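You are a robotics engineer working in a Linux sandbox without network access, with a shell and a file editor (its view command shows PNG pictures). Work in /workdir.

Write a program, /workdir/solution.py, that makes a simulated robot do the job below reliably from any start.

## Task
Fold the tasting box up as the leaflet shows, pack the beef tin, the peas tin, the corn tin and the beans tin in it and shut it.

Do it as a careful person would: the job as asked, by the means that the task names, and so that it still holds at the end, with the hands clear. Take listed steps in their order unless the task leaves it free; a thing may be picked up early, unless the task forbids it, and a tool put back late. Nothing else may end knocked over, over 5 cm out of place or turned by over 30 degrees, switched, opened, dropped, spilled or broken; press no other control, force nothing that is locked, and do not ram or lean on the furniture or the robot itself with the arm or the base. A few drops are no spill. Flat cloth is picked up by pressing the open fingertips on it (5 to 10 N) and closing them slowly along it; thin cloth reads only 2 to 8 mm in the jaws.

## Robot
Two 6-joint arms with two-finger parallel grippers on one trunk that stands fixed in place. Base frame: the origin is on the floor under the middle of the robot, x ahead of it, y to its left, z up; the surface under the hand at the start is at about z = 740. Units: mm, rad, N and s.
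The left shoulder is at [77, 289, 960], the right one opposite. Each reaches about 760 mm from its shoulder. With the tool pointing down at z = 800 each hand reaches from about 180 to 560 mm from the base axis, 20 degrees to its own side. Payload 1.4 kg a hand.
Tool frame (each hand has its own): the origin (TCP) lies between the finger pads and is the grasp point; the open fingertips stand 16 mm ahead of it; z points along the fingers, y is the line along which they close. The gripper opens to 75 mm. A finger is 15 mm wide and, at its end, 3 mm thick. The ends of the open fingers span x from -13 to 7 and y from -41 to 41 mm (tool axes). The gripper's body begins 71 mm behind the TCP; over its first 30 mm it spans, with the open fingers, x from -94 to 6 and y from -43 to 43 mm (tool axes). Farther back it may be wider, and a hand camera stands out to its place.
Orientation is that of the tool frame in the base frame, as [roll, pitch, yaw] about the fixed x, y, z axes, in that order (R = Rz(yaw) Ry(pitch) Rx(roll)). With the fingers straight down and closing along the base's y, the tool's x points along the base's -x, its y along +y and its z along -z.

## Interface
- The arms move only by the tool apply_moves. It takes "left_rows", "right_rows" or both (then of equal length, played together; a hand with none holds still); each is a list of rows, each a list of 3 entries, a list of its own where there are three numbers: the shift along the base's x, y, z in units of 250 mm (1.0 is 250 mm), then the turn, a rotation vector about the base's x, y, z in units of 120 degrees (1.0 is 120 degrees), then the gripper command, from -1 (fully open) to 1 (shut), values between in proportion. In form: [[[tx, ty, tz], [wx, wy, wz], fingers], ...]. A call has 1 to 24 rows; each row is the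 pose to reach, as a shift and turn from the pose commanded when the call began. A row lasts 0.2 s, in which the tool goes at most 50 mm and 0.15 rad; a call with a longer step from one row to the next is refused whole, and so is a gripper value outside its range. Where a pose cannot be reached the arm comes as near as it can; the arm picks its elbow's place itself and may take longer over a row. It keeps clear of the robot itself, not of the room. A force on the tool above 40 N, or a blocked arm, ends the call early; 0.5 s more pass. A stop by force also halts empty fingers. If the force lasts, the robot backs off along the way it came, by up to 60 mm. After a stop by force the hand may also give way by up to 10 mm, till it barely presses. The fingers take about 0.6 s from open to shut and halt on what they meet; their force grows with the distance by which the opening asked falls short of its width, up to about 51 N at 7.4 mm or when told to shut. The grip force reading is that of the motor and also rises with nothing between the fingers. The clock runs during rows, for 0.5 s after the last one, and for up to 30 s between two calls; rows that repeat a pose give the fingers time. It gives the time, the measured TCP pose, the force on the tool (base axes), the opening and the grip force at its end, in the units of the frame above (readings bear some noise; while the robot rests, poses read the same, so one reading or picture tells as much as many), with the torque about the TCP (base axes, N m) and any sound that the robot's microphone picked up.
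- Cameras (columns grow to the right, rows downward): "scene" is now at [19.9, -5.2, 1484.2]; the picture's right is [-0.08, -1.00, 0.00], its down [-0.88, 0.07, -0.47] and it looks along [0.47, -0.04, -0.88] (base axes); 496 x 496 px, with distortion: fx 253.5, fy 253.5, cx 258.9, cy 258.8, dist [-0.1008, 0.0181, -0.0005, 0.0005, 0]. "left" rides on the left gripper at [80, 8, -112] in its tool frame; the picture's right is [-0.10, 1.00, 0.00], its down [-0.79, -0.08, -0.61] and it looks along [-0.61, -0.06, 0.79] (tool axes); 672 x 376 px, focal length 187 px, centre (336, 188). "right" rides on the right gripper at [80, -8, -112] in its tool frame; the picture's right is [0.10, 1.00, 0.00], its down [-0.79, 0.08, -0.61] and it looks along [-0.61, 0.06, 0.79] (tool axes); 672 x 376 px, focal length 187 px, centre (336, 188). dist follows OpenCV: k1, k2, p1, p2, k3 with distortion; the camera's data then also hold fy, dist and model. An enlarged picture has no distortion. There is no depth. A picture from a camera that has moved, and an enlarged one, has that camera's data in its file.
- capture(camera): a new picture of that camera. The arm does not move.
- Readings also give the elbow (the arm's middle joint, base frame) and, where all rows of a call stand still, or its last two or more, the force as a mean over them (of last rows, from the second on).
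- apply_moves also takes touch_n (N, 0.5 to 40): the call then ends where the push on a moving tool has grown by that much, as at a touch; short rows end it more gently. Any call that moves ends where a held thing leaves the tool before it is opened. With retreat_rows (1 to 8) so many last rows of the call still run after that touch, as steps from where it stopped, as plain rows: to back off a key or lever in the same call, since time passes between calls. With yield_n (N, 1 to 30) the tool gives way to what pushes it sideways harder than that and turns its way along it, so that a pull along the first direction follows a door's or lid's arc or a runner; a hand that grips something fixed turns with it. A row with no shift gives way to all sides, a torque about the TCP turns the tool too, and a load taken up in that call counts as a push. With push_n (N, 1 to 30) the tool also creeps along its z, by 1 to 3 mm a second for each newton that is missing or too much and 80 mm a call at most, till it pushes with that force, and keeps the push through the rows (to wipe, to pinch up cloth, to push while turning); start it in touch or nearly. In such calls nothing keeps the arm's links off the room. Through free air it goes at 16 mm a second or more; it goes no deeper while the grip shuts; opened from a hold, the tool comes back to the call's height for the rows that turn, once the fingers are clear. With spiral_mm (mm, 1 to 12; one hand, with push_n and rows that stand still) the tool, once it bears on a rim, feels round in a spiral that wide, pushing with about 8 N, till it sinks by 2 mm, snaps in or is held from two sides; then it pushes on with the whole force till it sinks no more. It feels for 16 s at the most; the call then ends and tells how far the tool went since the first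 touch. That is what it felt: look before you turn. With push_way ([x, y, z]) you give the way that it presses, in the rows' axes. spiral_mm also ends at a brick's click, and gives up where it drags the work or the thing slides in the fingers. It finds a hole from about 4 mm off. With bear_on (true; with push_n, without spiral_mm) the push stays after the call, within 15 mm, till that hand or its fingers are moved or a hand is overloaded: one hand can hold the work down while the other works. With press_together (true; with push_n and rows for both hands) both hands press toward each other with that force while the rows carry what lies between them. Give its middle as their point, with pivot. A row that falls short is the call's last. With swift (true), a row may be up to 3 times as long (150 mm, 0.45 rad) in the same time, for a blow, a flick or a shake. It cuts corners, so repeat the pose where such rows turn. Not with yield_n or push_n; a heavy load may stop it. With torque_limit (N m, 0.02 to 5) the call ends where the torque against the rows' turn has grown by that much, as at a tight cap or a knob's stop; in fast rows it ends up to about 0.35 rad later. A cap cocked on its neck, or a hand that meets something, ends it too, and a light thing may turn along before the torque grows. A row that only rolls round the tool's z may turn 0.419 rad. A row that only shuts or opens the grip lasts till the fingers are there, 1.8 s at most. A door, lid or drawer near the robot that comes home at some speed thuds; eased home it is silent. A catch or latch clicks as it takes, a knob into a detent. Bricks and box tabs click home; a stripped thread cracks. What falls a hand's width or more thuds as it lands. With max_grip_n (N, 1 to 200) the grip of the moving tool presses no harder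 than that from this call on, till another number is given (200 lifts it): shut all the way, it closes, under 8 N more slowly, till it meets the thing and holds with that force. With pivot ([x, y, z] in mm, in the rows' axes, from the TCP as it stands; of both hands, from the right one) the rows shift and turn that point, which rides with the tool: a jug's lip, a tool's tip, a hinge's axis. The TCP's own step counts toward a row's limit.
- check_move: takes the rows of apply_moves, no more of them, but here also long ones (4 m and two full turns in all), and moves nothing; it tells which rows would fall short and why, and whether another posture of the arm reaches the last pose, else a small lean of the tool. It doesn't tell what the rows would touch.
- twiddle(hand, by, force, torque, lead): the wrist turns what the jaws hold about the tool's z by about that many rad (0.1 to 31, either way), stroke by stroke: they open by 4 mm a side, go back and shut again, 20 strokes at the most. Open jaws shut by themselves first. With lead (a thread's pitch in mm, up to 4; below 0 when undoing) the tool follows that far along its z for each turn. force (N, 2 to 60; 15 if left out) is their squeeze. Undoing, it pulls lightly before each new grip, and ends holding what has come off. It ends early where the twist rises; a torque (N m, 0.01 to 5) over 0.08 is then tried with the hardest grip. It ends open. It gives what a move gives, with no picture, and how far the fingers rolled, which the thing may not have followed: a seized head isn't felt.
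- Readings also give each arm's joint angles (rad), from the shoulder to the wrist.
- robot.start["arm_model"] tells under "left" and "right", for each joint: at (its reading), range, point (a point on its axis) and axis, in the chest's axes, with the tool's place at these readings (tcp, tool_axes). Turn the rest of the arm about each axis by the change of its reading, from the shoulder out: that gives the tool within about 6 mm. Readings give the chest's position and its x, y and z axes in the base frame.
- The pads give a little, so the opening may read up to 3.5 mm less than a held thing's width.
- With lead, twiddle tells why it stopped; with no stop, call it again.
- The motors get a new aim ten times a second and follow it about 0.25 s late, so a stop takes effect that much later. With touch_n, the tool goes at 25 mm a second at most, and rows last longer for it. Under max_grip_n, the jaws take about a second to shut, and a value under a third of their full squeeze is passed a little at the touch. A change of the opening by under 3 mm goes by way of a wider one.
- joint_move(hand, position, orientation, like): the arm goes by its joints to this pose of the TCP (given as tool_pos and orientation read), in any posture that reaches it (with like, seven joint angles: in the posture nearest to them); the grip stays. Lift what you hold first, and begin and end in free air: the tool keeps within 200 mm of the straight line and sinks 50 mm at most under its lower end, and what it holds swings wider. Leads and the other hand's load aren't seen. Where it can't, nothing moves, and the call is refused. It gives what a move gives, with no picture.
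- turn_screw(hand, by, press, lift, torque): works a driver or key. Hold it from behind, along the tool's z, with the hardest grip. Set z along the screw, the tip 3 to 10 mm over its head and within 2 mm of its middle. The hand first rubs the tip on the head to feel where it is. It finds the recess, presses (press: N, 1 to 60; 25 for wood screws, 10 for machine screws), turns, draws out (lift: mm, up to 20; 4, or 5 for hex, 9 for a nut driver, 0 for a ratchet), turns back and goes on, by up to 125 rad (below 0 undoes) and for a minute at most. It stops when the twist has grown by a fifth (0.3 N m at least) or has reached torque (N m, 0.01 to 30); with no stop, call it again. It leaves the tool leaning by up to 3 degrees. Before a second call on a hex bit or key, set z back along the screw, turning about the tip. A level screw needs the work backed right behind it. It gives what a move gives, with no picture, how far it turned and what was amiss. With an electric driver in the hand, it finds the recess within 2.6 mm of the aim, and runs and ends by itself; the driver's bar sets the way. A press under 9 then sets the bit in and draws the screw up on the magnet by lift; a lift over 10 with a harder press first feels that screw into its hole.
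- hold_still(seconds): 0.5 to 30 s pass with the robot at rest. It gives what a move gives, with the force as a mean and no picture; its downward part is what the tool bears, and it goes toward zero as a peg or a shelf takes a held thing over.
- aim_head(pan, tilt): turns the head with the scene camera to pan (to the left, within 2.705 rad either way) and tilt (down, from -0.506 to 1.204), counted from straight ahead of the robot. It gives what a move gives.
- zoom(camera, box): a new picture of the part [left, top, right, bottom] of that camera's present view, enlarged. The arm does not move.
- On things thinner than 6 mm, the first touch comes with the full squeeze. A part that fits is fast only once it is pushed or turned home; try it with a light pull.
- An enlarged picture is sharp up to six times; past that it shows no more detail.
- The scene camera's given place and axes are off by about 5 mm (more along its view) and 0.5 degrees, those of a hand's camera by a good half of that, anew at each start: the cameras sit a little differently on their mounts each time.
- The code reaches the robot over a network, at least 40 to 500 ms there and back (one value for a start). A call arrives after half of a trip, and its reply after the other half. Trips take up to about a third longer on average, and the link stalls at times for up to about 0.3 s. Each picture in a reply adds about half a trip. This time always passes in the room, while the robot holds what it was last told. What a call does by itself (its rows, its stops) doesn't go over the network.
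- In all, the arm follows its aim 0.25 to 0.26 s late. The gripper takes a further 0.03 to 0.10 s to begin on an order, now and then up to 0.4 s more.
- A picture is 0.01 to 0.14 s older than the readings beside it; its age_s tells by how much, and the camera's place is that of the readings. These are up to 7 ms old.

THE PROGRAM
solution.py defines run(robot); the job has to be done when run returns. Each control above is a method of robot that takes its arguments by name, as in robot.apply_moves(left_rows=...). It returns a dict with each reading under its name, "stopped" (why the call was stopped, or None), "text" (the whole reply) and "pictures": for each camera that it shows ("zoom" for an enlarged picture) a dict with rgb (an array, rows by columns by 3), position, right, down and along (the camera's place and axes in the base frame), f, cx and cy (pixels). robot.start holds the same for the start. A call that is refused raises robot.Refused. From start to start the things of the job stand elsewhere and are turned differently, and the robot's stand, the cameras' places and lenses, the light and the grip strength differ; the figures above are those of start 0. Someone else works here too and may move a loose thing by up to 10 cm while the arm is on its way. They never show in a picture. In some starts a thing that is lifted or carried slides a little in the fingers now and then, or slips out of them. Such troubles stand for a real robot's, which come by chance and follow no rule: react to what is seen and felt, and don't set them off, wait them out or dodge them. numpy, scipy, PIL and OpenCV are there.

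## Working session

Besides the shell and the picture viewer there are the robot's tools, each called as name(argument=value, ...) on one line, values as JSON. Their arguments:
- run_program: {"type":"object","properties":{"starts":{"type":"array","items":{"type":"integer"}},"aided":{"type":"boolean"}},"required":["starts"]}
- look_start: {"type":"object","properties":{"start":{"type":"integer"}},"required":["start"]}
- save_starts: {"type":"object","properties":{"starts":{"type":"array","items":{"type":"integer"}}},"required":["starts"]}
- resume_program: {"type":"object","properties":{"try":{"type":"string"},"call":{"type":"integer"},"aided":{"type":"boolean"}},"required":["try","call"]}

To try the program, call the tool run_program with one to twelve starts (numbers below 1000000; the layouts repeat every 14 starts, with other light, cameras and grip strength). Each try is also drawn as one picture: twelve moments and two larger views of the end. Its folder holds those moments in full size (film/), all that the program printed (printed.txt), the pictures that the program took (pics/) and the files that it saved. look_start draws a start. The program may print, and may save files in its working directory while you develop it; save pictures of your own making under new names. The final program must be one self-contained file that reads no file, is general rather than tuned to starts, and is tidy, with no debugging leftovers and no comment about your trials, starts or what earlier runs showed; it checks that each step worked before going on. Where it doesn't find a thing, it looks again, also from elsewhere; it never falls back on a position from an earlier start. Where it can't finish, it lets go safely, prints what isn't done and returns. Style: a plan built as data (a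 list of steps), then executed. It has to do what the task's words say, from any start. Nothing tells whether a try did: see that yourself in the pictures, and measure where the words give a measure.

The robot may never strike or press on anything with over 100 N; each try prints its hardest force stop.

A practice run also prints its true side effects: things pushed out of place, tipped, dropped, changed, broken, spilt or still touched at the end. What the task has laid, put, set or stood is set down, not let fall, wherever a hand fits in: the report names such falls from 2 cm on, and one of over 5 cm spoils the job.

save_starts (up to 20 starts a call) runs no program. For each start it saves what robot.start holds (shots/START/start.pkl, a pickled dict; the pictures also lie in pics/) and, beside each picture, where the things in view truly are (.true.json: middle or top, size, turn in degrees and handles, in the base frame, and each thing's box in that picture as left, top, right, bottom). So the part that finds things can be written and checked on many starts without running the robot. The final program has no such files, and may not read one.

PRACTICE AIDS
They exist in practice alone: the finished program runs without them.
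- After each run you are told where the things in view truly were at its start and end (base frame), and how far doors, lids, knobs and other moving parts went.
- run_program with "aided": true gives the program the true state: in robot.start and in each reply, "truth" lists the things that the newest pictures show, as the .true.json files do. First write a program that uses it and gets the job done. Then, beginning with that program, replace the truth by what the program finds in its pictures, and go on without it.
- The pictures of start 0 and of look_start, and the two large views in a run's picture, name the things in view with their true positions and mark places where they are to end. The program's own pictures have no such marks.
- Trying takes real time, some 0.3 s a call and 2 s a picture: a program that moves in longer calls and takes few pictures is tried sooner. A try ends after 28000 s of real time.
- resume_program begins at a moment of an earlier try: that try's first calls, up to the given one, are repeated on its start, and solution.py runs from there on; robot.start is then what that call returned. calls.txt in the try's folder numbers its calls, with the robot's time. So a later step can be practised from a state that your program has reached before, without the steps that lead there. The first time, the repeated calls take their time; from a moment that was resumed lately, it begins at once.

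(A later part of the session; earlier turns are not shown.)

```bash
cd /workdir; cat src/e_skills.py
```

```text
# ---------------------------------------------------------------- getting ready

SHOULDER = {hand: np.array([77.0, -SIGN[hand] * 289]) for hand in HANDS}


def take_bearings(job):
    """Look at the flat blank from many poses of each hand, to learn where the hands truly are."""
    hands, eyes = job.hands, job.eyes
    box, views = job.see_box(), []
    stand = Box(400, box.pose[1] / 2, 0)
    for hand in HANDS:
        for index, (point, lean, tilt, side) in enumerate(SURVEY):
            way = stand.way(hand, point, pointing(lean, tilt), compass(side), STROKE)
            hands.go(hand, way if index else [way.raised(50), way], rest=2, slack=50)
            views.append((hand, eyes.capture(hand)))
        hands.park()
    head_view = job.box_pictures(box)[0]
    if misfit(head_view, box) > 2:
        raise Hitch("the blank has been moved")
    job.box, used = eyes.calibrate(box, head_view, views)
    for hand in HANDS:
        hands.rebase(hand)
        hands.anchor(hand)
    job.notes["views used"] = used


def slide(hands, paths, force):
    """Press the fingertips on something and draw it over the table, each hand along its path of Ways."""
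    aims = {}
    for hand, path in paths.items():
        sag = hands.settle(hand, path[0].raised(12), step=20)
        hands.go(hand, path[0].moved(sag).raised(1), step=4)
        hands.press(hand, force)
        offset = hands.aim[hand].point - path[0].point
        if offset[2] < -10:
            raise Hitch("the finger has found nothing to press on")
        aims[hand] = [way.moved(offset) for way in path]
    ends = {hand: path[-1].point for hand, path in aims.items()}
    for _ in range(4):
        hands.move(aims, step=12, rest=2, slack=90, push_n=force, push_way=DOWN)
        misses = {hand: (ends[hand] - hands.actual(hand).point) * (1, 1, 0) for hand in paths}
        if max(map(norm, misses.values())) < 5:
            break
        aims = {hand: [path[-1].moved(0.8 * misses[hand])] for hand, path in aims.items()}
    eased = {hand: hands.aim[hand].moved(hands.lag(hand) * (0.8, 0.8, 0)) for hand in paths}
    hands.move({hand: [way, way.raised(60)] for hand, way in eased.items()}, slack=90)


def distance_to_path(points, a, b):
    """How far each of the points lies from each segment from `a` to one of `b`."""
    run = b - a
    share = np.clip((points - a) @ run.T / ((run ** 2).sum(axis=1) + 1e-6), 0, 1)
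    return np.linalg.norm(points[:, None] - a - share[..., None] * run, axis=2)


def outline_points(box):
    corners = np.concatenate([slab[0, :, :2] for slab in box.slabs().values()])
    hull = cv2.convexHull(np.float32(corners))[:, 0]
    return np.concatenate([np.linspace(a, b, 12) for a, b in zip(hull, np.roll(hull, -1, axis=0))])


def side_of(job, name):
    return "left" if job.tins[name].centre[1] > job.box.pose[1] else "right"


def awkwardness(job, name, places):
    """For each place of a tin, how far it is from being out of the way and easy to grasp."""
    hand = side_of(job, name)
    reach = np.linalg.norm(places - SHOULDER[hand], axis=1)
    others = np.array([tin.centre[:2] for other, tin in job.tins.items() if other != name])

    def nearest(points):
        return np.linalg.norm(places[:, None] - points, axis=2).min(axis=1)

    wants = [reach - 235, 440 - reach, -SIGN[hand] * places[:, 1] - 215, 440 - np.abs(places[:, 1]),
             places[:, 0] - job.edge - 30, nearest(others) - 90, nearest(outline_points(job.box)) - 45]
    return -np.min(wants, axis=0)


def tin_errands(job):
    """For each tin that lies awkwardly: the cost of sliding it, its name and a better place."""
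    errands = []
    places = np.mgrid[250:520:10, -420:430:10].reshape(2, -1).T.astype(float)
    for name, tin in job.tins.items():
        start = tin.centre[:2]
        if not in_tray(job, name) and awkwardness(job, name, start[None])[0] > 0:
            others = np.array([other.centre[:2] for other in job.tins.values() if other is not tin])
            cost = np.linalg.norm(places - start, axis=1) + 20 * np.maximum(awkwardness(job, name, places) + 22, 0)
            for points, room in ((others, 80), (outline_points(job.box), 45)):
                room = min(room, np.linalg.norm(points - start, axis=1).min())
                cost += 20 * np.maximum(room - distance_to_path(points, start, places).min(axis=0), 0)
            errands.append((cost.min(), name, places[cost.argmin()]))
    return sorted(errands)


def fingertip_at(hand, point, swing=0):
    """The shut fingertip at a point, slanted as the distance from the shoulder asks."""
    outward = np.r_[point[:2] - SHOULDER[hand], 0]
    slant = np.interp(norm(outward), (130, 240, 400, 600), (-25, 0, 0, 35))
    return Way(point, tool_axes(unit(outward) * sin(slant) - UP * cos(slant), yawed(SIGN[hand] * swing) @ -outward))


def move_tin_aside(job):
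    """Slide the most easily moved of the awkwardly lying tins to a better place."""
    hands = job.hands
    _, name, place = tin_errands(job)[0]
    hand = side_of(job, name)
    for swing in (0, 45, 90, -45):
        start, goal = (fingertip_at(hand, np.r_[at, TABLE + TIN[2]], swing) for at in (job.tins[name].centre[:2], place))
        if hands.in_reach(hand, [start.raised(70), start, goal]):
            break
    hands.approach(hand, start.raised(40), clearance=90)
    seen = job.tin_in(job.eyes.capture(hand), name)
    if seen is not None:
        job.tins[name] = seen
        if norm(seen.centre[:2] - start.point[:2]) > 25:
            raise Hitch(f"the {name} has been moved")
        start = fingertip_at(hand, seen.centre + UP * TIN[2] / 2, swing)
    slide(hands, {hand: [start, goal]}, force=4)
    job.tins[name] = job.tins[name]._replace(centre=np.r_[place, TABLE + TIN[2] / 2])
    hands.park()
    job.see_tins([other for other in job.tins if side_of(job, other) == hand and not in_tray(job, other)])


def slide_box(job, x):
    """Slide the box to lie straight before the robot at x: by both its side flaps while they
    lie flat, and by a pinch on the right side once that stands."""
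    hands, box = job.hands, job.box
    change = (x, 0, 0) - box.pose
    change[2] = np.clip(change[2], -45, 45)
    shares = np.linspace(0, 1, 2 + int((norm(change[:2]) + 2 * abs(change[2])) / 10))
    stages = [Box(*(box.pose + share * change), box.angles) for share in shares]
    if box["right side"] < 60:
        paths = {hand: [fingertip_at(hand, stage.origin + stage.vector(hand, (105, 0, CARD))) for stage in stages]
                 for hand in HANDS}
        for hand, path in paths.items():
            hands.approach(hand, path[0].raised(50), clearance=110)
        slide(hands, paths, force=6)
    else:
        point = 86.5 + 32 * cos(box["right side"]), 0, 32
        path = [stage.way("right", point, pointing(), NEAR) for stage in stages]
        hands.approach("right", path[0].opened(36).raised(45))
        sag = hands.settle("right", path[0].opened(36), step=15)
        hands.grip("right", 0)
        hands.go("right", [way.moved(sag).raised(3) for way in path] + [path[-1].moved(sag)], step=12, rest=1)
        hands.grip("right", 36)
    job.box = stages[-1]
    hands.park()
    job.see_box({"right side": job.box["right side"]})


# ---------------------------------------------------------------- folding

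# A flap beside the floor or the lid: u of its crease, its length, the v and the tilt at which the hands
# work on it, how far it is pressed over and where it should then come to rest.
Flap = namedtuple("Flap", "name hinge length v tilt overfold rest")
SIDE, WING = Flap("side", 86.5, 47, -2, 0, 152, 85), Flap("wing", 82, 38, 192, 12, 173, 94)
LIGHTLY = {"slack": 90, "push_n": 4, "push_way": DOWN}


def hold_down(job, hand, point, along=pointing(22), spine=NEAR, force=20):
    """Pin the box to the table with shut fingertips, and see where it lies now."""
    before = job.box
    way = before.way(hand, (*point, CARD + 12), along, spine)
    job.hands.approach(hand, way.raised(45))
    job.hands.go(hand, way, step=15, rest=1)
    job.hands.press(hand, force, bear_on=True)
    if norm(job.see_box().pose - before.pose) > 12:
        raise Hitch("the box has been moved")
    return job.box


def touch_down(hands, hand, way):
    """Set the working fingertip lightly on the table."""
    hands.go(hand, way.raised(8), step=15, rest=1)
    hands.go(hand, way, step=4)
    hands.go(hand, way, rest=8, **LIGHTLY)


def loosen(job, hand, flap):
    """Pin a flat flap to the table and swing the rest of the card up by its far edge, where the
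    friction of a pad is enough. The flap keeps some of the bend, so a finger can get under it."""
    hands, helper = job.hands, OTHER[hand]
    box = hold_down(job, hand, (flap.hinge + 13, flap.v), pointing(22, flap.tilt))
    far = box[f"{helper} {flap.name}"]
    overhang = flap.length * cos(min(far, 90))
    radius = 2 * flap.hinge + (overhang if far < 45 else 2)

    def pad(turn, depth):
        point = radius * cos(turn) - flap.hinge - depth, flap.v, radius * sin(turn)
        return box.way(helper, point, pointing(15, flap.tilt), NEAR, 50, finger=(1, 0, 0))

    outside = pad(0, radius - 2 * flap.hinge - overhang - 14)
    hands.approach(helper, outside.raised(60), clearance=110)
    for _ in range(3):
        touch_down(hands, helper, outside)
        hands.go(helper, pad(0, 28), step=6, **LIGHTLY)
        hands.go(helper, pad(8, 28), step=5, slack=90)
        hands.go(helper, [pad(turn, 28) for turn in (16, 24, 32, 42)], step=12, slack=90)
        held = box.vector(helper, (1, 0, 0)) @ hands.lag(helper) > 7
        hands.go(helper, [pad(32, 28), pad(24, 22), pad(16, 12), outside.raised(50)], step=20, slack=90)
        hands.anchor(helper)
        if held:
            break
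    hands.go(hand, hands.aim[hand].raised(24), step=4, slack=90)
    hands.park()
    if not held:
        raise Hitch("the card keeps slipping off the finger")


def fold_flap(job, hand, flap):
    """Work a pad under the edge of a flap, raise the flap and press it so far over that it
    springs back to upright: after a try that left it short of that, so much the farther."""
    hands, crease, hinge, radius = job.hands, f"{hand} {flap.name}", flap.hinge, 0.72 * flap.length
    overfold = flap.overfold
    if crease in job.notes and job.box[crease] > 60:
        overfold = job.notes[crease] + min(8, flap.rest - job.box[crease])
    if job.box[crease] < 25:
        loosen(job, hand, flap)
    box = hold_down(job, OTHER[hand], (42, flap.v - 10), pointing(22, flap.tilt))

    def pad(u, w, gap=38):
        return box.way(hand, (u, flap.v, w), pointing(21, flap.tilt), NEAR, gap, finger=(1, 0, 0))

    edge = hinge + flap.length
    hands.approach(hand, pad(edge + 12, 60), clearance=110)
    hands.go(hand, [pad(edge + 10, 8), pad(edge + 10, -1)], step=12, rest=1)
    hands.go(hand, [pad(edge - inset, share * flap.length - 1)
                    for inset, share in ((24, 0), (32, 0.3), (42, 0.55), (54, 0.72))], step=5, slack=90)
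    for angle, gap in ((90, 38), (120, 28), (138, 20)):
        u, w = hinge + radius * cos(angle) - 20 * sin(angle), CARD / 2 + radius * sin(angle) + 4 * cos(angle)
        hands.go(hand, pad(u, w, gap), step=8, slack=90)
    for _ in range(20):
        u_now, _, w_now = box.local(hand, hands.fingertip(hand, pad(0, 0)))
        angle = np.degrees(np.arctan2(w_now - CARD / 2, u_now - hinge)) % 360
        if angle > overfold - 0.7:
            break
        u += np.clip(0.5 * (hinge + radius * cos(angle + 5) - u_now), -3, 3)
        w -= min(2.5, 0.5 + 1.2 * radius * np.radians(overfold - angle))
        hands.go(hand, pad(u, w, 20), step=4, slack=90)
    job.notes[crease] = angle
    hands.go(hand, [pad(hinge + (radius + 3) * cos(a), (radius + 3) * sin(a), 20) for a in (140, 115, 90, 70)]
             + [pad(hinge + 25, 80, 20)])


def round_corner(end, angle, radius=42):
    """A point on an ear that is folded in by `angle`, at the front (end -1) or back (1) corner."""
    return 87 - radius * sin(angle), end * (70.7 + radius * cos(angle)), 22


def fold_front_ear(job, hand):
    hands, box = job.hands, hold_down(job, OTHER[hand], (25, -15))

    def tip(angle, lean, radius=42):
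        along = pointing(lean, np.interp(angle, (10, 70), (0, 22)))
        return box.way(hand, round_corner(-1, angle, radius), along, compass(305))

    hands.approach(hand, tip(-50, 30, 46).backed(80))
    hands.go(hand, tip(-50, 30, 46), step=25)
    hands.go(hand, [tip(*stage) for stage in ((-20, 30), (10, 30), (40, 26), (65, 22), (90, 18), (115, 12), (132, 8))],
             step=15, rest=1)
    hands.go(hand, [tip(angle, 15) for angle in (105, 75, 45)] + [tip(45, 15).moved(box.vector(hand, (35, 0, 80)))])


def fold_back_ear(job, hand):
    """Sweep the ear in with the inner finger, then squeeze it against the side between the jaws."""
    hands, box = job.hands, hold_down(job, OTHER[hand], (25, -15))

    def inner(angle, lean, gap, radius=42):
        return box.way(hand, round_corner(1, angle, radius), pointing(lean), compass(175), gap, finger=(-1, 0, 0))

    def astride(v, gap):
        return box.way(hand, (88.5, v, 20), pointing(), NEAR, gap, finger=(1, 0, 0))

    hands.approach(hand, inner(-55, 28, 20, 44).backed(80))
    hands.go(hand, inner(-55, 28, 20, 44), step=25)
    hands.go(hand, [inner(*stage) for stage in ((-20, 28, 20), (10, 26, 30), (40, 18, 50), (65, 8, 65),
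                                                (90, 0, 60), (115, 0, 50))] + [astride(42, 30)], step=15)
    hands.go(hand, [astride(38, 18), astride(36, 7)], step=15, rest=3)
    hands.grip(hand, 50)
    hands.go(hand, hands.aim[hand].raised(70))


def loosen_front(job):
    """Pin the front wall to the table and tip the tray up by its right side, so that the wall keeps a bend."""
    hands, hand, helper = job.hands, "right", "left"
    box = hold_down(job, helper, (3, -83), pointing(12, 20))

    def pinch(turn, gap=0):
        point = 88, -74 + 102 * cos(turn) - 28 * sin(turn), CARD / 2 + 102 * sin(turn) + 28 * cos(turn)
        return box.way(hand, point, pointing(6, 0.7 * turn), NEAR, gap)

    start = pinch(0, 44).moved(box.vector(hand, (4, 0, 0)))
    hands.approach(hand, start.raised(45))
    sag = hands.settle(hand, start, step=15)
    hands.go(hand, pinch(0, 16).moved(sag), rest=1)
    hands.grip(hand, 0, force=28)
    hands.go(hand, [pinch(turn).moved(sag).raised(turn / 6) for turn in (10, 20, 30, 40, 48)],
             step=10, rest=1, carrying=True)
    hands.go(hand, [pinch(turn).moved(sag) for turn in (40, 30, 18)], step=15)
    hands.go(helper, hands.aim[helper].backed(80), step=15, slack=90)
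    hands.go(hand, [pinch(turn).moved(sag) for turn in (9, 0)], step=10)
    hands.grip(hand, 44)
    hands.park()


def raise_front(job):
    """Work a pad under the long front flap and swing it up against the ears."""
    hands, hand = job.hands, "right"
    loosen_front(job)
    job.see_box({"front wall": 18, "right side": 80})
    box = hold_down(job, "left", (35, -5))

    def swung(angle, radius, lean, tilt, gap):
        point = 20, -74 - radius * cos(angle), CARD / 2 + radius * sin(angle)
        return box.way(hand, point, pointing(lean, tilt), OUTWARD, gap, finger=(0, -1, 0))

    hands.approach(hand, swung(25, 116, 18, 4, STROKE), clearance=90)
    hands.go(hand, swung(6, 106, 18, 4, STROKE), step=15, rest=1)
    for stage in ((9, 85, 18, 8, 75), (18, 77, 18, 14, 75), (28, 77, 18, 17, 75), (40, 77, 18, 17, 65), (55, 77, 18, 17, 55),
                  (70, 77, 18, 17, 45), (85, 76, 20, 17, 35), (98, 74, 25, 17, 30)):
        hands.go(hand, swung(*stage), step=10, slack=60)
    hands.go(hand, [swung(angle, radius, 25, 17, gap) for angle, radius, gap in (
        (80, 76, 30), (65, 76, 40), (45, 80, 50), (40, 115, 60), (55, 150, 60))])


def hold_side(job):
    """Pinch the left side upright, where its end stops the front wall, and pin the box by it."""
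    hands, hand, box = job.hands, "left", job.box
    astride = box.way(hand, (91, -5, 22), pointing(), NEAR, 44)
    hands.approach(hand, astride.raised(50))
    if norm(job.see_box().pose - box.pose) > 8:
        raise Hitch("the box has been moved")
    sag = hands.settle(hand, astride, step=15)
    hands.go(hand, box.way(hand, (86, -5, 22), pointing(-2), NEAR, 14).moved(sag), rest=1)
    hands.grip(hand, 0)
    hands.press(hand, 20, bear_on=True)
    return job.see_box({"left side": 90})


def roll_front(job):
    """Roll the front flap over the ears, with the outer finger backing the wall. Then squeeze the
    two walls together while the other hand bears on their top, so that the tabs drop into the slots."""
    hands, hand, helper = job.hands, "right", "left"
    hold_side(job)

    def inner(u, v, w, tilt=15, gap=0):
        return job.box.way(hand, (u, v, w), pointing(27, tilt), OUTWARD, gap, finger=(0, 1, 0))

    def swung(angle, radius=83):
        return inner(np.clip(75 - angle, 0, 35), -74 - radius * cos(angle), CARD / 2 + radius * sin(angle))

    def on_top(u, v, w):
        return job.box.way(helper, (u, v, w), pointing(22), NEAR)

    hands.approach(hand, inner(35, -165, 120), clearance=120)
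    if job.notes.get("rolled"):
        hands.go(hand, [inner(20, v + 57, w + 40, 35, 70) for v, w in ((-130, 50), (-118, 26), (-95, 32), (-80, 34))],
                 step=10)
    else:
        hands.go(hand, [swung(22, 108), swung(26, 88), swung(40)], step=20)
        for angle in (60, 80, 100):
            hands.go(hand, [swung(angle - 10), swung(angle)], step=10)
        hands.go(hand, inner(0, -47, 79), step=8, rest=1)
    for u, angle, radius, tilt, outside in ((0, 60, 38, 15, 80), (0, 80, 38, 15, 80), (5, 100, 36, 15, 80),
                                            (15, 115, 34, 8, 76), (25, 130, 34, 8, 76), (35, 145, 34, 8, 76)):
        v = -69 + radius * sin(angle)
        hands.go(hand, inner(u, v, 48 + radius * cos(angle), tilt, v + outside), step=8, rest=1)
    job.notes["rolled"] = True

    hands.go(helper, hands.aim[helper].raised(3), step=4, slack=90)
    hands.grip(helper, 30)
    hands.lift(helper, 65)
    job.box.angles.update(TRAY)
    job.see_box()
    hands.go(helper, on_top(60, -68, 80))
    hands.settle(helper, on_top(60, -68, 60), step=10)
    hands.heard.clear()
    for force, w in ((12, 4), (18, 2), (22, 6)):
        hands.press(helper, force, bear_on=True)
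        hands.go(hand, inner(35, -49, w, -2, 30), step=4, rest=1)
        for gap in (18, 12, 8, 4, 0):
            hands.go(hand, inner(35, -70 + gap / 2, w, -2, gap), rest=1)
        hands.grip(hand, 30)
        if "click" in " ".join(hands.heard):
            break
    hands.go(hand, hands.aim[hand].moved(job.box.vector(hand, (25, 0, 60))))
    hands.press(helper, 20)
    if "click" in " ".join(hands.heard):
        job.locked = TRAY


def hold_tray(job):
    return hold_down(job, "left", (38, -22), pointing(25, 9), OUTWARD, 16)


def raise_back(job):
    """Take the lid lightly by a wing and swing it up against the back ears."""
    hands, hand = job.hands, "right"
    box = hold_tray(job)

    def on_wing(wall, tilt, gap=0, along=92):
        return box.way(hand, (81, *on_lid(wall, 0, along, 17)), pointing(0, tilt), NEAR, gap)

    wall = box["back wall"]
    start = on_wing(wall, 20 + wall / 2, 30, 94)
    hands.approach(hand, start.backed(70))
    sag = hands.settle(hand, start, step=20)
    hands.grip(hand, 0, force=12)
    for angle, tilt in ((25, 35), (50, 48), (70, 56), (82, 60), (92, 62)):
        if angle > wall + 10:
            hands.go(hand, [on_wing(angle - 10, tilt - 3).moved(sag), on_wing(angle, tilt).moved(sag)], step=15, rest=1)
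    hands.go(hand, [on_wing(75, 55).moved(sag), on_wing(55, 45).moved(sag)], step=15)
    hands.grip(hand, 30)
    hands.go(hand, hands.aim[hand].backed(70))


def fold_tuck(job):
    """Draw the lid up by a finger behind its end, pinch the tuck flap and twist it over."""
    hands, hand = job.hands, "right"
    box = hold_tray(job)
    slope = box["back wall"] + 0.75 * box["lid"]

    def hook(wall, along, tilt, gap, off=0):
        return box.way(hand, (30, *on_lid(wall, 0, along, off)), pointing(20, tilt), OUTWARD, gap, finger=(0, 1, 0))

    def pinch(wall, tilt, gap=0):
        v, w = on_lid(wall, 0, 134)
        return box.way(hand, (30, v - 12 * sin(tilt), w + 12 * cos(tilt)), pointing(20, tilt), OUTWARD, gap)

    start = hook(slope, 182, 22, STROKE, -22)
    hands.approach(hand, start.backed(70), clearance=190)
    hands.go(hand, start, rest=1)
    hands.go(hand, [hook(slope, 170, 22, STROKE, -10), hook(55, 162, 20, 70), hook(70, 155, 14, 55),
                    hook(84, 148, 6, 36)], step=15, rest=1)
    sag = hands.settle(hand, pinch(84, 2, 24))
    hands.go(hand, pinch(84, 2).moved(sag), rest=4)
    for wall, tilt in ((75, 20), (62, 38), (50, 50), (42, 57), (38, 66), (34, 73)):
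        hands.go(hand, pinch(wall, tilt).moved(sag), step=12, rest=1)
    hands.grip(hand, 70)
    clear = hands.aim[hand].backed(40)
    hands.go(hand, [clear, clear.moved(box.vector(hand, (0, 20, 50)))])
```

```bash
cd /workdir; cat src/f_pack.py src/g_plan.py
```

```text
# ---------------------------------------------------------------- packing

SLOT_U, BACK_ROW, FRONT_ROW = 37.5, 37.0, -23.0
GRIP_DEPTH = 11.0


def in_tray(job, name):
    u, v, _ = job.box.local("right", job.tins[name].centre)
    return abs(u) < 85 and abs(v) < 72


def extent(job, name, hand="right"):
    """Least and greatest (u, v) of a tin."""
    tin = job.tins[name]
    corners = np.array([job.box.local(hand, corner) for corner in tin.centre + (TIN_CORNERS * TIN) @ tin.axes.T])
    return corners.min(axis=0)[:2], corners.max(axis=0)[:2]


def packed(job, name):
    """Whether the tin lies in a quarter of the tray, clear of where the wings and the tuck flap go."""
    low, high = extent(job, name)
    return (in_tray(job, name) and low[0] > -76 and high[0] < 76 and low[1] > -57 and np.all(high - low < (73, 61))
            and (low[0] > -2 or high[0] < 2) and (low[1] > 2 or high[1] < 10))


def free_slot(job, hand, name):
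    """(u, v) for the next tin on that hand's side, keeping clear of those already in."""
    others = [extent(job, other, hand) for other in job.tins if other != name and in_tray(job, other)]
    behind = [low[1] for low, high in others if low[0] + high[0] > 0 and low[1] + high[1] > 10]
    v = np.clip(min(behind) - 34, FRONT_ROW - 6, FRONT_ROW + 1) if behind else BACK_ROW
    beside = [high[0] for low, high in others if low[0] + high[0] < 0 and abs(low[1] + high[1] - 2 * v) < 90]
    return np.clip(max(beside, default=-10) + 40, SLOT_U, SLOT_U + 3), v


def grasp_of(job, hand, tin, gap):
    """Fingers down on either side of the tin, in the easier of the two ways round."""
    arm = job.hands.arms[hand]
    ways = [Way(tin.centre + UP * (TIN[2] / 2 - GRIP_DEPTH), tool_axes(DOWN, sign * tin.axes[:, 0]), gap)
            for sign in (1, -1)]
    return min(ways, key=lambda way: 10 * arm.posture(way)[1] + abs(arm.posture(way)[0][5]))


def tin_in_hand(job, hand, name):
    """How the tin sits between the fingers: its middle and its axes in the tool frame."""
    picture, tool = job.eyes.capture(hand), job.hands.actual(hand)

    def seat(values):
        return Tin(np.array([values[0], 0, values[1] + TIN[2] / 2 - GRIP_DEPTH]),
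                   spin((0, 1, 0), np.radians(values[2])) @ np.diag([1, -1, -1]))

    def in_room(values):
        return Tin(tool.point + tool.axes @ seat(values).centre, tool.axes @ seat(values).axes)

    tin, quality = fit_tin(picture, name, in_room, np.zeros(3), np.diag([1, 0.7, 1.5]))
    if quality < 0.4 or not 45 < tool.gap < 58:
        raise Hitch(f"the {name} is not seen between the fingers")
    return Tin(tool.axes.T @ (tin.centre - tool.point), tool.axes.T @ tin.axes)


def put_down(hands, hand, way, gap):
    """Lower what the hand holds till it bears, and let go unless it bears well above `way`."""
    hands.go(hand, way.raised(9), step=10, rest=1, carrying=True)
    hands.press(hand, 4, carrying=True)
    if hands.actual(hand).point[2] > way.point[2] + 7:
        raise Hitch("the tin has come down on something")
    hands.grip(hand, gap)
    hands.go(hand, hands.aim[hand].raised(70), step=20)


def pack_tin(job, name):
    hands, box = job.hands, job.box
    hand = "left" if box.local("right", job.tins[name].centre)[0] < 0 else "right"
    gap = 62 if in_tray(job, name) else STROKE
    grasp = grasp_of(job, hand, job.tins[name], gap)
    hands.approach(hand, grasp.raised(55), clearance=110)
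    seen = job.tin_in(job.eyes.capture(hand), name)
    if seen is None or norm(seen.centre - job.tins[name].centre) > 25:
        raise Hitch(f"the {name} is not where it was")
    grasp = grasp_of(job, hand, seen, gap)
    sag = hands.settle(hand, grasp.raised(22), step=15)
    hands.go(hand, grasp.moved(sag), step=8, rest=1)
    hands.grip(hand, 0)
    u, v = free_slot(job, hand, name)
    try:
        carried = grasp.opened(0)
        over = box.way(hand, (u, min(v, 28), 72), pointing(), OUTWARD)
        hands.go(hand, [carried.raised(25), carried.raised(63), over], step=25, rest=1, carrying=True)
        seat = tin_in_hand(job, hand, name)

        def holding(v, w):
            level = box.way(hand, (u, v, w + TIN[2] / 2), pointing(), OUTWARD)
            axes = level.axes @ np.diag([1, -1, -1]) @ seat.axes.T
            return Way(level.point - axes @ seat.centre, axes)

        placing = hands.settle(hand, holding(min(v, 28), 56), step=10, carrying=True)
        hands.go(hand, holding(min(v, 28), 30).moved(placing), step=10, carrying=True)
        placing = hands.settle(hand, holding(v, 28), sag=placing, step=10, carrying=True)
        put_down(hands, hand, holding(v, CARD).moved(placing * (1, 1, 0)), 57)
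        job.tins[name] = Tin(box.origin + box.vector(hand, (u, v, CARD + TIN[2] / 2)), box.axes)
    except Hitch:
        if hands.aim[hand].gap == 0 and hands.reading(hand).gap > 40:
            here = hands.aim[hand]
            hands.go(hand, [here.raised(max(0, TABLE + 80 - here.point[2])), carried.raised(70), carried.raised(25)])
            put_down(hands, hand, carried.raised(15), gap)
        raise


# ---------------------------------------------------------------- shutting

def shut_lid(job):
    """Draw the lid over by a fingertip on the tuck flap, push the flap in behind the front wall
    while the other hand keeps the box from sliding, and press the lid home."""
    hands, hand, helper = job.hands, "right", "left"
    wall, lid, tuck = job.box["back wall"], job.box["lid"], job.box["tuck"]

    def on_tuck(slope, fold, gap=40, radius=20, off=3, u=10, tilt=20):
        upright = min(90, max(wall, slope - lid))
        v, w = on_lid(upright, slope - upright, 136)
        way = slope + fold
        point = u, v + radius * cos(way) + off * sin(way), w + radius * sin(way) - off * cos(way)
        return job.box.way(hand, point, pointing(22, tilt), OUTWARD, gap, finger=(0, -1, 0))

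    def backstop(u, v, w):
        return job.box.way(helper, (u, v, w), pointing(20, 5), OUTWARD)

    def on_top(tilt, v, w):
        return job.box.way(hand, (10, v, w), pointing(22, tilt), OUTWARD, 40, finger=(0, 1, 0))

    start = wall + lid
    behind = on_tuck(start, tuck, 0, 8, 34, tilt=22)
    hands.approach(hand, behind.backed(60), clearance=230)
    sag = hands.settle(hand, behind) * (0, 0, 1)
    hands.go(hand, on_tuck(start + 4, tuck, 0, 14, 12, tilt=21).moved(sag), step=10, rest=1)
    for slope in (50, 65, 80, 95, 110, 125, 140, 152):
        if slope > start + 8:
            hands.go(hand, on_tuck(slope, tuck + 10, np.clip(slope - 65, 0, 40)).moved(sag), step=10, rest=1)
        if slope in (110, 152) and slope > start + 8:
            job.see_box({"back wall": 90, "lid": slope - 85})
    if job.box["lid"] < 45:
        raise Hitch("the lid has slipped off the finger")

    hands.go(helper, [backstop(150, 92, 110).opened(0), backstop(40, 92, 40), backstop(0, 92, 14)], rest=1)
    hands.settle(helper, backstop(0, 86, 10), step=5)
    hands.press(helper, 15, bear_on=True)
    job.see_box()

    extra = np.zeros(3)
    for slope, fold, tries in ((156, 72, 1), (157, 88, 2), (158, 107, 4), (164, 107, 3), (168, 101, 2)):
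        way = on_tuck(slope, fold, radius=24, u=6)
        for _ in range(tries):
            hands.go(hand, way.moved(extra), step=5, rest=1, slack=60)
            _, v, w = job.box.axes.T @ (way.point - hands.fingertip(hand, way))
            if max(abs(v), abs(w)) < 1.5:
                break
            push = np.clip(1.6 * v, -8, 8)
            extra = extra + job.box.axes @ (0, push, np.clip(0.8 * w, -8, 8) + 0.35 * push)
    hands.go(hand, hands.aim[hand].moved(0.7 * hands.lag(hand)), step=5, rest=1)

    here = hands.aim[helper]
    hands.go(helper, [here.moved(job.box.vector(helper, step)) for step in ((0, 12, 20), (60, 25, 90))])
    hands.park([helper])
    job.see_box({"lid": 82})
    for stage in ((10, -28, 63), (0, -28, 63), (-10, -27, 62), (-20, -24, 60), (-22, -22, 54)):
        hands.go(hand, on_top(*stage), step=4, rest=1)
    for w in (50, 47, 44, 41, 38):
        hands.go(hand, on_top(-22, -22, w), step=4, rest=1)
        if hands.fingertip(hand, on_top(-22, -22, w))[2] < TABLE + 49:
            break
    hands.go(hand, hands.aim[hand].raised(25), step=4)


# ---------------------------------------------------------------- the plan

# act(job, *arguments) does the step and done(job) tells whether it holds. `shape` names the
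# creases that it moves, with the angles at which they should come to rest; `place` gives
# the x at which the box has to lie for it; `tins` are the tins to look at afterwards.
Step = namedtuple("Step", "name act arguments done shape place tins tries aside", defaults=({}, None, (), 4, False))


def blank_place(job):
    """The whole blank on the table, and its front within easy reach."""
    return max(398, job.edge + 203)


def tray_place(job):
    """Near enough to reach behind the lid."""
    return max(335, job.edge + 60)


def within(**limits):
    return lambda job: all(low <= job.box[name.replace("_", " ")] <= high for name, (low, high) in limits.items())


def fold_step(name, act, hand, crease, rest, low, high, place, also=(), flap=None):
    crease = f"{hand} {crease}"
    return Step(name.format(hand), act, (hand, flap) if flap else (hand,), within(**{crease: (low, high)}),
                {crease: rest, **{f"{hand} {other}": angle for other, angle in also}}, place)


PLAN = [
    Step("take the bearings of the hands", take_bearings, (), lambda job: job.notes.get("views used", 0) >= 8),
    *[fold_step("fold up the {} side", fold_flap, hand, "side", 85, 77, 115, blank_place,
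                (("front ear", -15), ("back ear", -15)), SIDE) for hand in HANDS[::-1]],
    *[step for hand in HANDS[::-1] for step in (
        fold_step("fold in the {} front ear", fold_front_ear, hand, "front ear", 67, 55, 130, blank_place,
                  (("side", 80),)),
        fold_step("fold in the {} back ear", fold_back_ear, hand, "back ear", 92, 84, 130, blank_place,
                  (("side", 78),)))],
    Step("raise the front wall", raise_front, (), within(front_wall=(32, 100)), {"front wall": 43}, blank_place),
    Step("roll the inner wall down into its slots", roll_front, (), lambda job: bool(job.locked),
         {"front wall": 58, "wall top": 40, "inner wall": 30}, blank_place, aside=True),
    *[fold_step("fold the lid's {} wing", fold_flap, hand, "wing", 94, 87, 120, tray_place, (), WING) for hand in HANDS[::-1]],
    Step("raise the back wall", raise_back, (), within(back_wall=(22, 100)), {"back wall": 31}, tray_place),
    Step("fold the tuck flap", fold_tuck, (), within(tuck=(54, 110)), {"back wall": 28, "tuck": 65}, tray_place),
    *[Step("pack the " + name, pack_tin, (name,), lambda job, name=name: packed(job, name), {}, tray_place, (name,), 6)
      for name in TIN_COLOURS],
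    Step("shut the lid", shut_lid, (), lambda job: job.box["back wall"] + job.box["lid"] > 175, SHUT, tray_place,
         aside=True),
]


def withdraw(job):
    """Ease off whatever the fingers touch or pinch, and park both hands."""
    hands = job.hands
    for _ in range(3):
        try:
            for hand in HANDS[::-1]:
                if hands.aim[hand].gap < 1 < hands.reading(hand).gap:
                    hands.grip(hand, 30)
                here = hands.aim[hand]
                if here.point[2] < TABLE + 100:
                    hands.go(hand, here.backed(25).raised(TABLE + 80 - here.point[2]), slack=90)
            return hands.park()
        except Hitch as hitch:
            print("while withdrawing:", hitch)


def make_ready(job, step):
    """See that the tins are out of the way and in reach, and that the box lies where the step needs it."""
    def astray():
        return np.any(np.abs(job.box.pose - (step.place(job) + 6, 0, 0)) > (18, 32, 8))

    if astray() or step.tins or not job.tins:
        job.see_tins([name for name in TIN_COLOURS if name not in job.tins or not in_tray(job, name)])
    for _ in range(10):
        if tin_errands(job):
            move_tin_aside(job)
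        elif astray():
            slide_box(job, step.place(job))
        else:
            return
    raise Hitch("the box and the tins will not stay where they are slid")


def perform(job, step):
    for _ in range(step.tries):
        if job.tins and step.done(job):
            return True
        try:
            if step.place:
                make_ready(job, step)
            step.act(job, *step.arguments)
        except Hitch as hitch:
            print(f"{step.name}: {hitch}")
        withdraw(job)
        try:
            job.see_box(step.shape, [job.side_view()] if step.aside else [])
            job.see_tins(step.tins)
        except Hitch as hitch:
            print(f"{step.name}: {hitch}")
        if step.done(job):
            return True
    return False


def run(robot):
    job = Job(robot)
    for index, step in enumerate(PLAN):
        if not perform(job, step):
            print("Not done:", "; ".join(later.name for later in PLAN[index:]))
            return
    print("The box is folded, packed and shut.")
```

```bash
cd /workdir; cat src/z_dev.py; cat mk.py; cat off.py; cat ed.py; cat lg.sh; cat sm.sh; ls runs | tail -20; nproc; free -g
```

```text
# ================================================================ DEV ONLY
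import pickle, sys, time, traceback
from PIL import Image
LOG=open("log.txt","w"); T0=time.time(); DEV=dict(n=0,truth={},shots=[],last={},rec=[],job=None)
def log(*a): print(*a,file=LOG,flush=True)
I=lambda a:str(np.round(a).astype(int).tolist()).replace(" ","")
F1=lambda a:"["+",".join("%.1f"%x for x in a)+"]"
AB=lambda n:"LID" if n=="lid" else "TK" if n=="tuck" else "".join(w[0] for w in n.split()).upper()
def tname(n): return n.replace("tasting box ","").replace("lid wing","wing").replace("lid flap","tuck")
def tangles(): return {n:t["now"] for n,t in DEV["truth"].items() if "now" in t and n in PANELS}
def tpose():
    b=DEV["truth"].get("tasting box"); return None if b is None else np.array([*b["centre"][:2],(b["yaw"]+270)%360-180])
def caller():
    f=sys._getframe(2)
    while f.f_code.co_name in("call","_call","move","go","settle","approach","press","grip","lift","anchor","capture","zoom","<lambda>","in_reach","placed","<listcomp>","<genexpr>"): f=f.f_back
    return "%s:%d"%(f.f_code.co_name[:10],f.f_lineno)
_call=Hands.call
def call(s,control,**kw):
    short=""
    if control=="apply_moves" and CHECK:
        DEV["n"]+=1; c=s.robot.check_move(**{k:v for k,v in kw.items() if k.endswith("_rows")})
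        if "every row is in reach" not in c["text"]: short=" SHORT "+c["text"][:170].replace("\n"," ")
    DEV["n"]+=1
    t0=time.time()
    try: r=_call(s,control,**kw); DEV.setdefault("spent",{}); DEV["spent"][control]=DEV["spent"].get(control,0)+time.time()-t0
    except Hitch as e: log("[%d] %s REFUSED %s"%(DEV["n"],caller(),str(e)[:150])); raise
    for t in r.get("truth") or []: DEV["truth"][tname(t["name"])]=t
    if control=="apply_moves": DEV["pending"]=("[%d] %s"%(DEV["n"],caller()),[k[:-5] for k in kw if k.endswith("_rows")],short,r)
    return r
Hands.call=call
_lag=Hands.lag; _rebase=Hands.rebase
def flush(s):
    if not DEV.get("pending"): return
    o,hs,short,r=DEV.pop("pending"); job=DEV["job"]; box=getattr(job,"box",None) or Box(400,0,0)
    for h in hs: o+=" %s p%s e%s F%s o%.0f"%(h[0],I(box.local("right",s.actual(h).point)),I(box.axes.T@_lag(s,h)),I(box.axes.T@np.array(r[h+"_force"])),r[h+"_opening"])
    a=tangles(); o+=" |"+"".join(" %s=%.0f"%(AB(n),v) for n,v in a.items() if abs(v-DEV["last"].get(n,0))>1.5)
    DEV["last"].update({n:v for n,v in a.items() if abs(v-DEV["last"].get(n,0))>1.5})
    p=tpose()
    if p is not None and np.abs(p-DEV["last"].get("pose",0)).max()>1.5: DEV["last"]["pose"]=p; o+=" box%s"%I(p)
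    for n in TIN_COLOURS:
        if n in DEV["truth"]:
            c=np.array(DEV["truth"][n]["centre"])
            if np.abs(c-DEV["last"].setdefault(n,c)).max()>3: DEV["last"][n]=c; o+=" %s%s"%(n[:-4],I(c-(0,0,750)))
    log(o+(" STOP "+r["stopped"][:110] if r["stopped"] else "")+(" HEARD "+r["heard"] if r.get("heard") else "")+short)
def lag(s,h): flush(s); return _lag(s,h)
def rebase(s,h,gap=None): flush(s); return _rebase(s,h,gap)
Hands.lag=lag; Hands.rebase=rebase
def pack_picture(p,shot):
    return dict(jpg=cv2.imencode(".png",shot["rgb"])[1],shot={k:v for k,v in shot.items() if k!="rgb"},position=p.position,axes=p.axes,clear=np.packbits(p.clear>0),white=p.white_used,camera=p.camera)
_placed=Eyes.placed
def placed(s,camera,shot):
    p=_placed(s,camera,shot); p.shot=shot; p.white_used=s.whites[camera]; p.camera=camera; DEV["pic"]=p; return p
Eyes.placed=placed
def record(kind,pics,**kw):
    with open("rec.pkl","ab") as f: pickle.dump(dict(kind=kind,n=DEV["n"],pics=[pack_picture(p,p.shot) for p in pics],truth=dict(DEV["truth"]),**kw),f)
_bp=Job.box_pictures
def box_pictures(s,*b): DEV["bp"]=_bp(s,*b); return DEV["bp"]
Job.box_pictures=box_pictures
_see=Job.see_box
def see_box(s,shape=None,views=()):
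    DEV["job"]=s; before=s.box; t0=time.time(); fail=None
    try: _see(s,shape,views)
    except Hitch as e: fail=e
    b=s.box; a=tangles(); p=tpose(); record("box",DEV["bp"]+list(views),before=(before.pose,before.angles),shape=shape,after=(b.pose,b.angles),fail=bool(fail))
    log("[%d] SEE%s %s%s mis%.1f"%(DEV["n"]," FAILED" if fail else "",F1(b.pose),"" if p is None else " d"+F1(b.pose-p),misfit(DEV["bp"][0],b)),
        " ".join("%s=%.0f"%(AB(n),v)+("/%.0f"%a[n] if n in a else "") for n,v in b.angles.items() if n in (shape or {}) or abs(v-a.get(n,v))>4),"%.0fs"%(time.time()-t0))
    if TRUE_ANGLES and a:
        s.box=fit_box(DEV["bp"],Box(*(p+DEV.get("gauge",0) if fail else b.pose),{**b.angles,**a}),[])[0]; DEV["gauge"]=s.box.pose-p; return s.box
    if fail: raise fail
    return b
Job.see_box=see_box
_tin_in=Job.tin_in
def tin_in(s,picture,name):
    t=_tin_in(s,picture,name); record("tin",[picture],name=name,found=None if t is None else tuple(t)); g=DEV["truth"].get(name)
    yaw=lambda t:np.degrees(np.arctan2(t.axes[1,0],t.axes[0,0]))
    if t is not None or picture.camera!="scene": log("[%d] TIN %s %s"%(DEV["n"],name[:-4],picture.camera),"none" if t is None else I([*t.centre[:2],yaw(t)])+(" d"+F1([*(t.centre-g["centre"]),(yaw(t)-g["yaw"]+90)%180-90]) if g else ""))
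    if t is None and TRUE_TINS and g and picture.camera!="scene": t=Tin(np.array(g["centre"])+np.r_[DEV.get("gauge",np.zeros(3))[:2],0],yawed(g["yaw"]))
    return t
Job.tin_in=tin_in
_tih=tin_in_hand
def tin_in_hand(job,hand,name):
    try: t=_tih(job,hand,name); log("   seat",F1(t.centre),"pitch %.1f"%np.degrees(np.arcsin(t.axes[2,0]))); return t
    finally: record("held",[DEV["pic"]],name=name,tool=tuple(job.hands.actual(hand)))
_cal=Eyes.calibrate
def calibrate(s,box,head_view,views):
    t0=time.time(); record("cal",[head_view]+[p for _,p in views],views=[(h,p.fixing,p.joints,tuple(p.read)) for h,p in views],box=box.pose,model=s.hands.robot.start["arm_model"],chest=s.hands.robot.start["chest position"])
    b,used=_cal(s,box,head_view,views); p=tpose()
    log("CAL used",used,"blank d",None if p is None else F1(b.pose-p),*["%s off%s t%s mount%s"%(h[0],F1(np.degrees(a.offsets)),I(a.shift),F1(a.mount[:3])) for h,a in s.hands.arms.items()],"%.0fs"%(time.time()-t0))
    if TIPS:
        for h in HANDS:
            s.hands.approach(h,Box(330,0,0).way(h,(150,0,150),pointing(),OUTWARD,75)); q=s.placed(h,s.hands.call("zoom",camera=h,box=[260,130,412,215])["pictures"]["zoom"]); record("tips",[q],hand=h,tool=tuple(s.hands.actual(h))); s.hands.park()
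    return b,used
Eyes.calibrate=calibrate
def stored_bearings(job):
    m=DEV["model"]; c=(CALS or {}).get(str([round(x,2) for x in m["left"]["at"]+m["right"]["at"]]))
    if c is None: return take_bearings(job)
    for k,a in job.hands.arms.items(): a.offsets,a.shift,a.mount=map(np.array,c["arms"][k]); job.hands.rebase(k); job.hands.anchor(k)
    job.eyes.head_turn,job.eyes.head_shift=map(np.array,c["head"]); job.eyes.overview=job.eyes.capture("scene"); job.notes["views used"]=15; job.see_box()
PLAN[0]=PLAN[0]._replace(act=stored_bearings)
_perform=perform
def perform(job,step):
    DEV["job"]=job; log("=== %s (call %d, %.0f s real, %.0f s robot)"%(step.name,DEV["n"],time.time()-T0,job.hands.reply["time"]))
    with open("state.pkl","ab") as f: pickle.dump(dict(step=step.name,n=DEV["n"],arms={h:(a.offsets,a.shift,a.mount) for h,a in job.hands.arms.items()},model=DEV["model"],whites=job.eyes.whites,head=(job.eyes.head_turn,job.eyes.head_shift),edge=job.edge,box=(job.box.pose,job.box.angles),tins={n:tuple(t) for n,t in job.tins.items()},notes=job.notes,locked=job.locked),f)
    ok=_perform(job,step._replace(tries=min(step.tries,TRIES)))
    if STOP_AFTER and STOP_AFTER in step.name: log("stopped for practice"); return False
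    return ok
_print=print
def print(*a,**k):
    if "file" not in k: log("!!",*a)
    _print(*a,**k)
_run=run
def run(robot):
    global PLAN
    try:
        if RESUME:
            st=RESUME; A=np.array; robot.start["arm_model"]=DEV["model"]=st["model"]; DEV["n"]=st["n"]; job=Job.__new__(Job); job.hands=h=Hands(robot); job.eyes=e=Eyes.__new__(Eyes)
            for k,a in h.arms.items(): a.offsets,a.shift,a.mount=map(A,st["arms"][k]); h.rebase(k,min(75,h.reply[k+"_opening"])); h.anchor(k)
            e.hands=h; e.whites={k:np.float32(v) for k,v in st["whites"].items()}; e.head_turn,e.head_shift=map(A,st["head"]); e.overview=e.capture("scene")
            job.edge=st["edge"]; job.box=Box(*st["box"][0],st["box"][1]); job.tins={n:Tin(*map(A,t)) for n,t in st["tins"].items()}; job.notes=st["notes"]; job.locked=st.get("locked",{})
            for step in PLAN[[s.name for s in PLAN].index(st["step"]):]:
                if not perform(job,step): break
        else: DEV["model"]=robot.start["arm_model"]; _run(robot)
    except Exception: log(traceback.format_exc()); raise
    log("spent",{k:round(v) for k,v in DEV["spent"].items()},"cpu %.0f"%time.process_time())
    log("END call %d, %.0f s real"%(DEV["n"],time.time()-T0),{AB(n):round(v) for n,v in tangles().items()})
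#!/usr/bin/env python3
# mk.py [final] [KEY=value ...] [resume=RUNDIR:step-substring]
import sys,glob,pickle,numpy as np,py_compile
src=''.join(open(f).read() for f in sorted(glob.glob('/workdir/src/[a-y]_*.py')))
if 'final' not in sys.argv:
    o=dict(CHECK='False',TRUE_ANGLES='False',TRUE_TINS='False',TIPS='False',TRIES='9',CALS='None',STOP_AFTER='None',RESUME='None')
    def plain(x):
        if isinstance(x,dict): return {k:plain(v) for k,v in x.items()}
        if isinstance(x,(list,tuple)): return [plain(v) for v in x]
        return x.tolist() if hasattr(x,'tolist') else x
    extra=''
    for a in sys.argv[1:]:
        k,v=a.split('=',1)
        if k=='resume':
            d,name=v.split(':'); f=open(glob.glob(f'/workdir/runs/{d}*/state.pkl')[0],'rb')
            while name not in (st:=pickle.load(f))['step']: pass
            def plain(x):
                if isinstance(x,dict): return {k:plain(v) for k,v in x.items()}
                if isinstance(x,(list,tuple)): return [plain(v) for v in x]
                return x.tolist() if hasattr(x,'tolist') else x
            o['RESUME']=repr(plain(st)); print('resume at call',st['n'],st['step'])
        elif k=='cals': o['CALS']=repr(plain(pickle.load(open('/workdir/data/cals.pkl','rb'))))
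        elif k=='exp': extra=open(v).read()
        else: o[k]=v
    src+='\n'+''.join(f'{k}={v}\n' for k,v in o.items())+open('/workdir/src/z_dev.py').read()+extra
open('/workdir/solution.py','w').write(src); py_compile.compile('/workdir/solution.py',doraise=True)
# offline helpers
import pickle,glob,numpy as np,cv2
src=''.join(open(f).read() for f in sorted(glob.glob('/workdir/src/[a-y]_*.py')))
exec(src,globals())
np.set_printoptions(precision=1,suppress=True,linewidth=170)
def recs(path,kinds=None):
    out=[]
    with open(path,'rb') as f:
        while True:
            try: r=pickle.load(f)
            except EOFError: break
            if kinds is None or r['kind'] in kinds: out.append(r)
    return out
def pic(d):
    p=Picture({**d['shot'],'rgb':cv2.imdecode(d['jpg'],1)}); p.colours-=d['white']; p.position,p.axes=d['position'],d['axes']
    p.clear=np.unpackbits(d['clear'])[:p.brightness.size].reshape(p.brightness.shape).astype(np.float32); p.camera=d['camera']; p.shot=d['shot']; return p
def tpose(r):
    b=r['truth']['tasting box']; return np.array([*b['centre'][:2],(b['yaw']+270)%360-180])
def tangles(r): return {n:t['now'] for n,t in r['truth'].items() if 'now' in t and n in PANELS}
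def overlay(p,b,colour=(0,0,255)):
    im=np.ascontiguousarray(p.shot_rgb if hasattr(p,'shot_rgb') else np.clip(p.rgb,0,255).astype(np.uint8))
    card,_=draw_box(p,b); cs,_=cv2.findContours(np.uint8(card>127),cv2.RETR_LIST,cv2.CHAIN_APPROX_NONE)
    im[p.clear==0]//=2; cv2.drawContours(im,cs,-1,colour,1); return im
def show(ims,path='pics/m.png'):
    from PIL import Image
    h=max(i.shape[0] for i in ims); Image.fromarray(np.hstack([np.pad(i if i.ndim==3 else np.dstack([i]*3),((0,h-i.shape[0]),(0,4),(0,0))) for i in ims])).save(path)
def sub(path,a,b,n=1):
    path='/workdir/src/'+[f for f in __import__('os').listdir('/workdir/src') if f.startswith(path)][0]
    s=open(path).read(); assert a in s,(path,a); open(path,'w').write(s.replace(a,b) if n==0 else s.replace(a,b,n))
def block(path,start,end,new):
    path='/workdir/src/'+[f for f in __import__('os').listdir('/workdir/src') if f.startswith(path)][0]
    s=open(path).read(); a=s.index(start); b=s.index(end,a+1) if end else len(s); open(path,'w').write(s[:a]+new+s[b:])
#!/bin/bash
# lg.sh run_start from-pattern [lines]  : compact log view
grep -v "take_beari\|park:\|withdraw" /workdir/runs/$1/log.txt | grep -A${3:-40} -m1 -- "$2" | sed 's/ |$//' | cut -c1-${4:-150}
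#!/bin/bash
# sm.sh run : summary for every start
for d in /workdir/runs/$1_*; do echo "## $(basename $d)"; grep "^===\|^!!\|STOP\|SHORT\|FAILED\|REFUSED\|Error\|^END" $d/log.txt | grep -v "Not done" | sed 's/^=== \(.*\) (call \([0-9]*\), .*/>\2 \1/; s/fold \(up\|in\) the //; s/ p\[.*|//' | cut -c1-${2:-120} | tr '\n' ';' | cut -c1-${3:-1500}; echo; done
067_start1
067_start10
067_start2
067_start3
067_start5
067_start8
067_start9
068_start0
068_start1
068_start10
068_start2
068_start3
069_start0
069_start1
069_start10
069_start3
069_start4
069_start5
069_start8
069_start9
2
               total        used        free      shared  buff/cache   available
Mem:               3           0           3           0           0           3
Swap:              0           0           0
```

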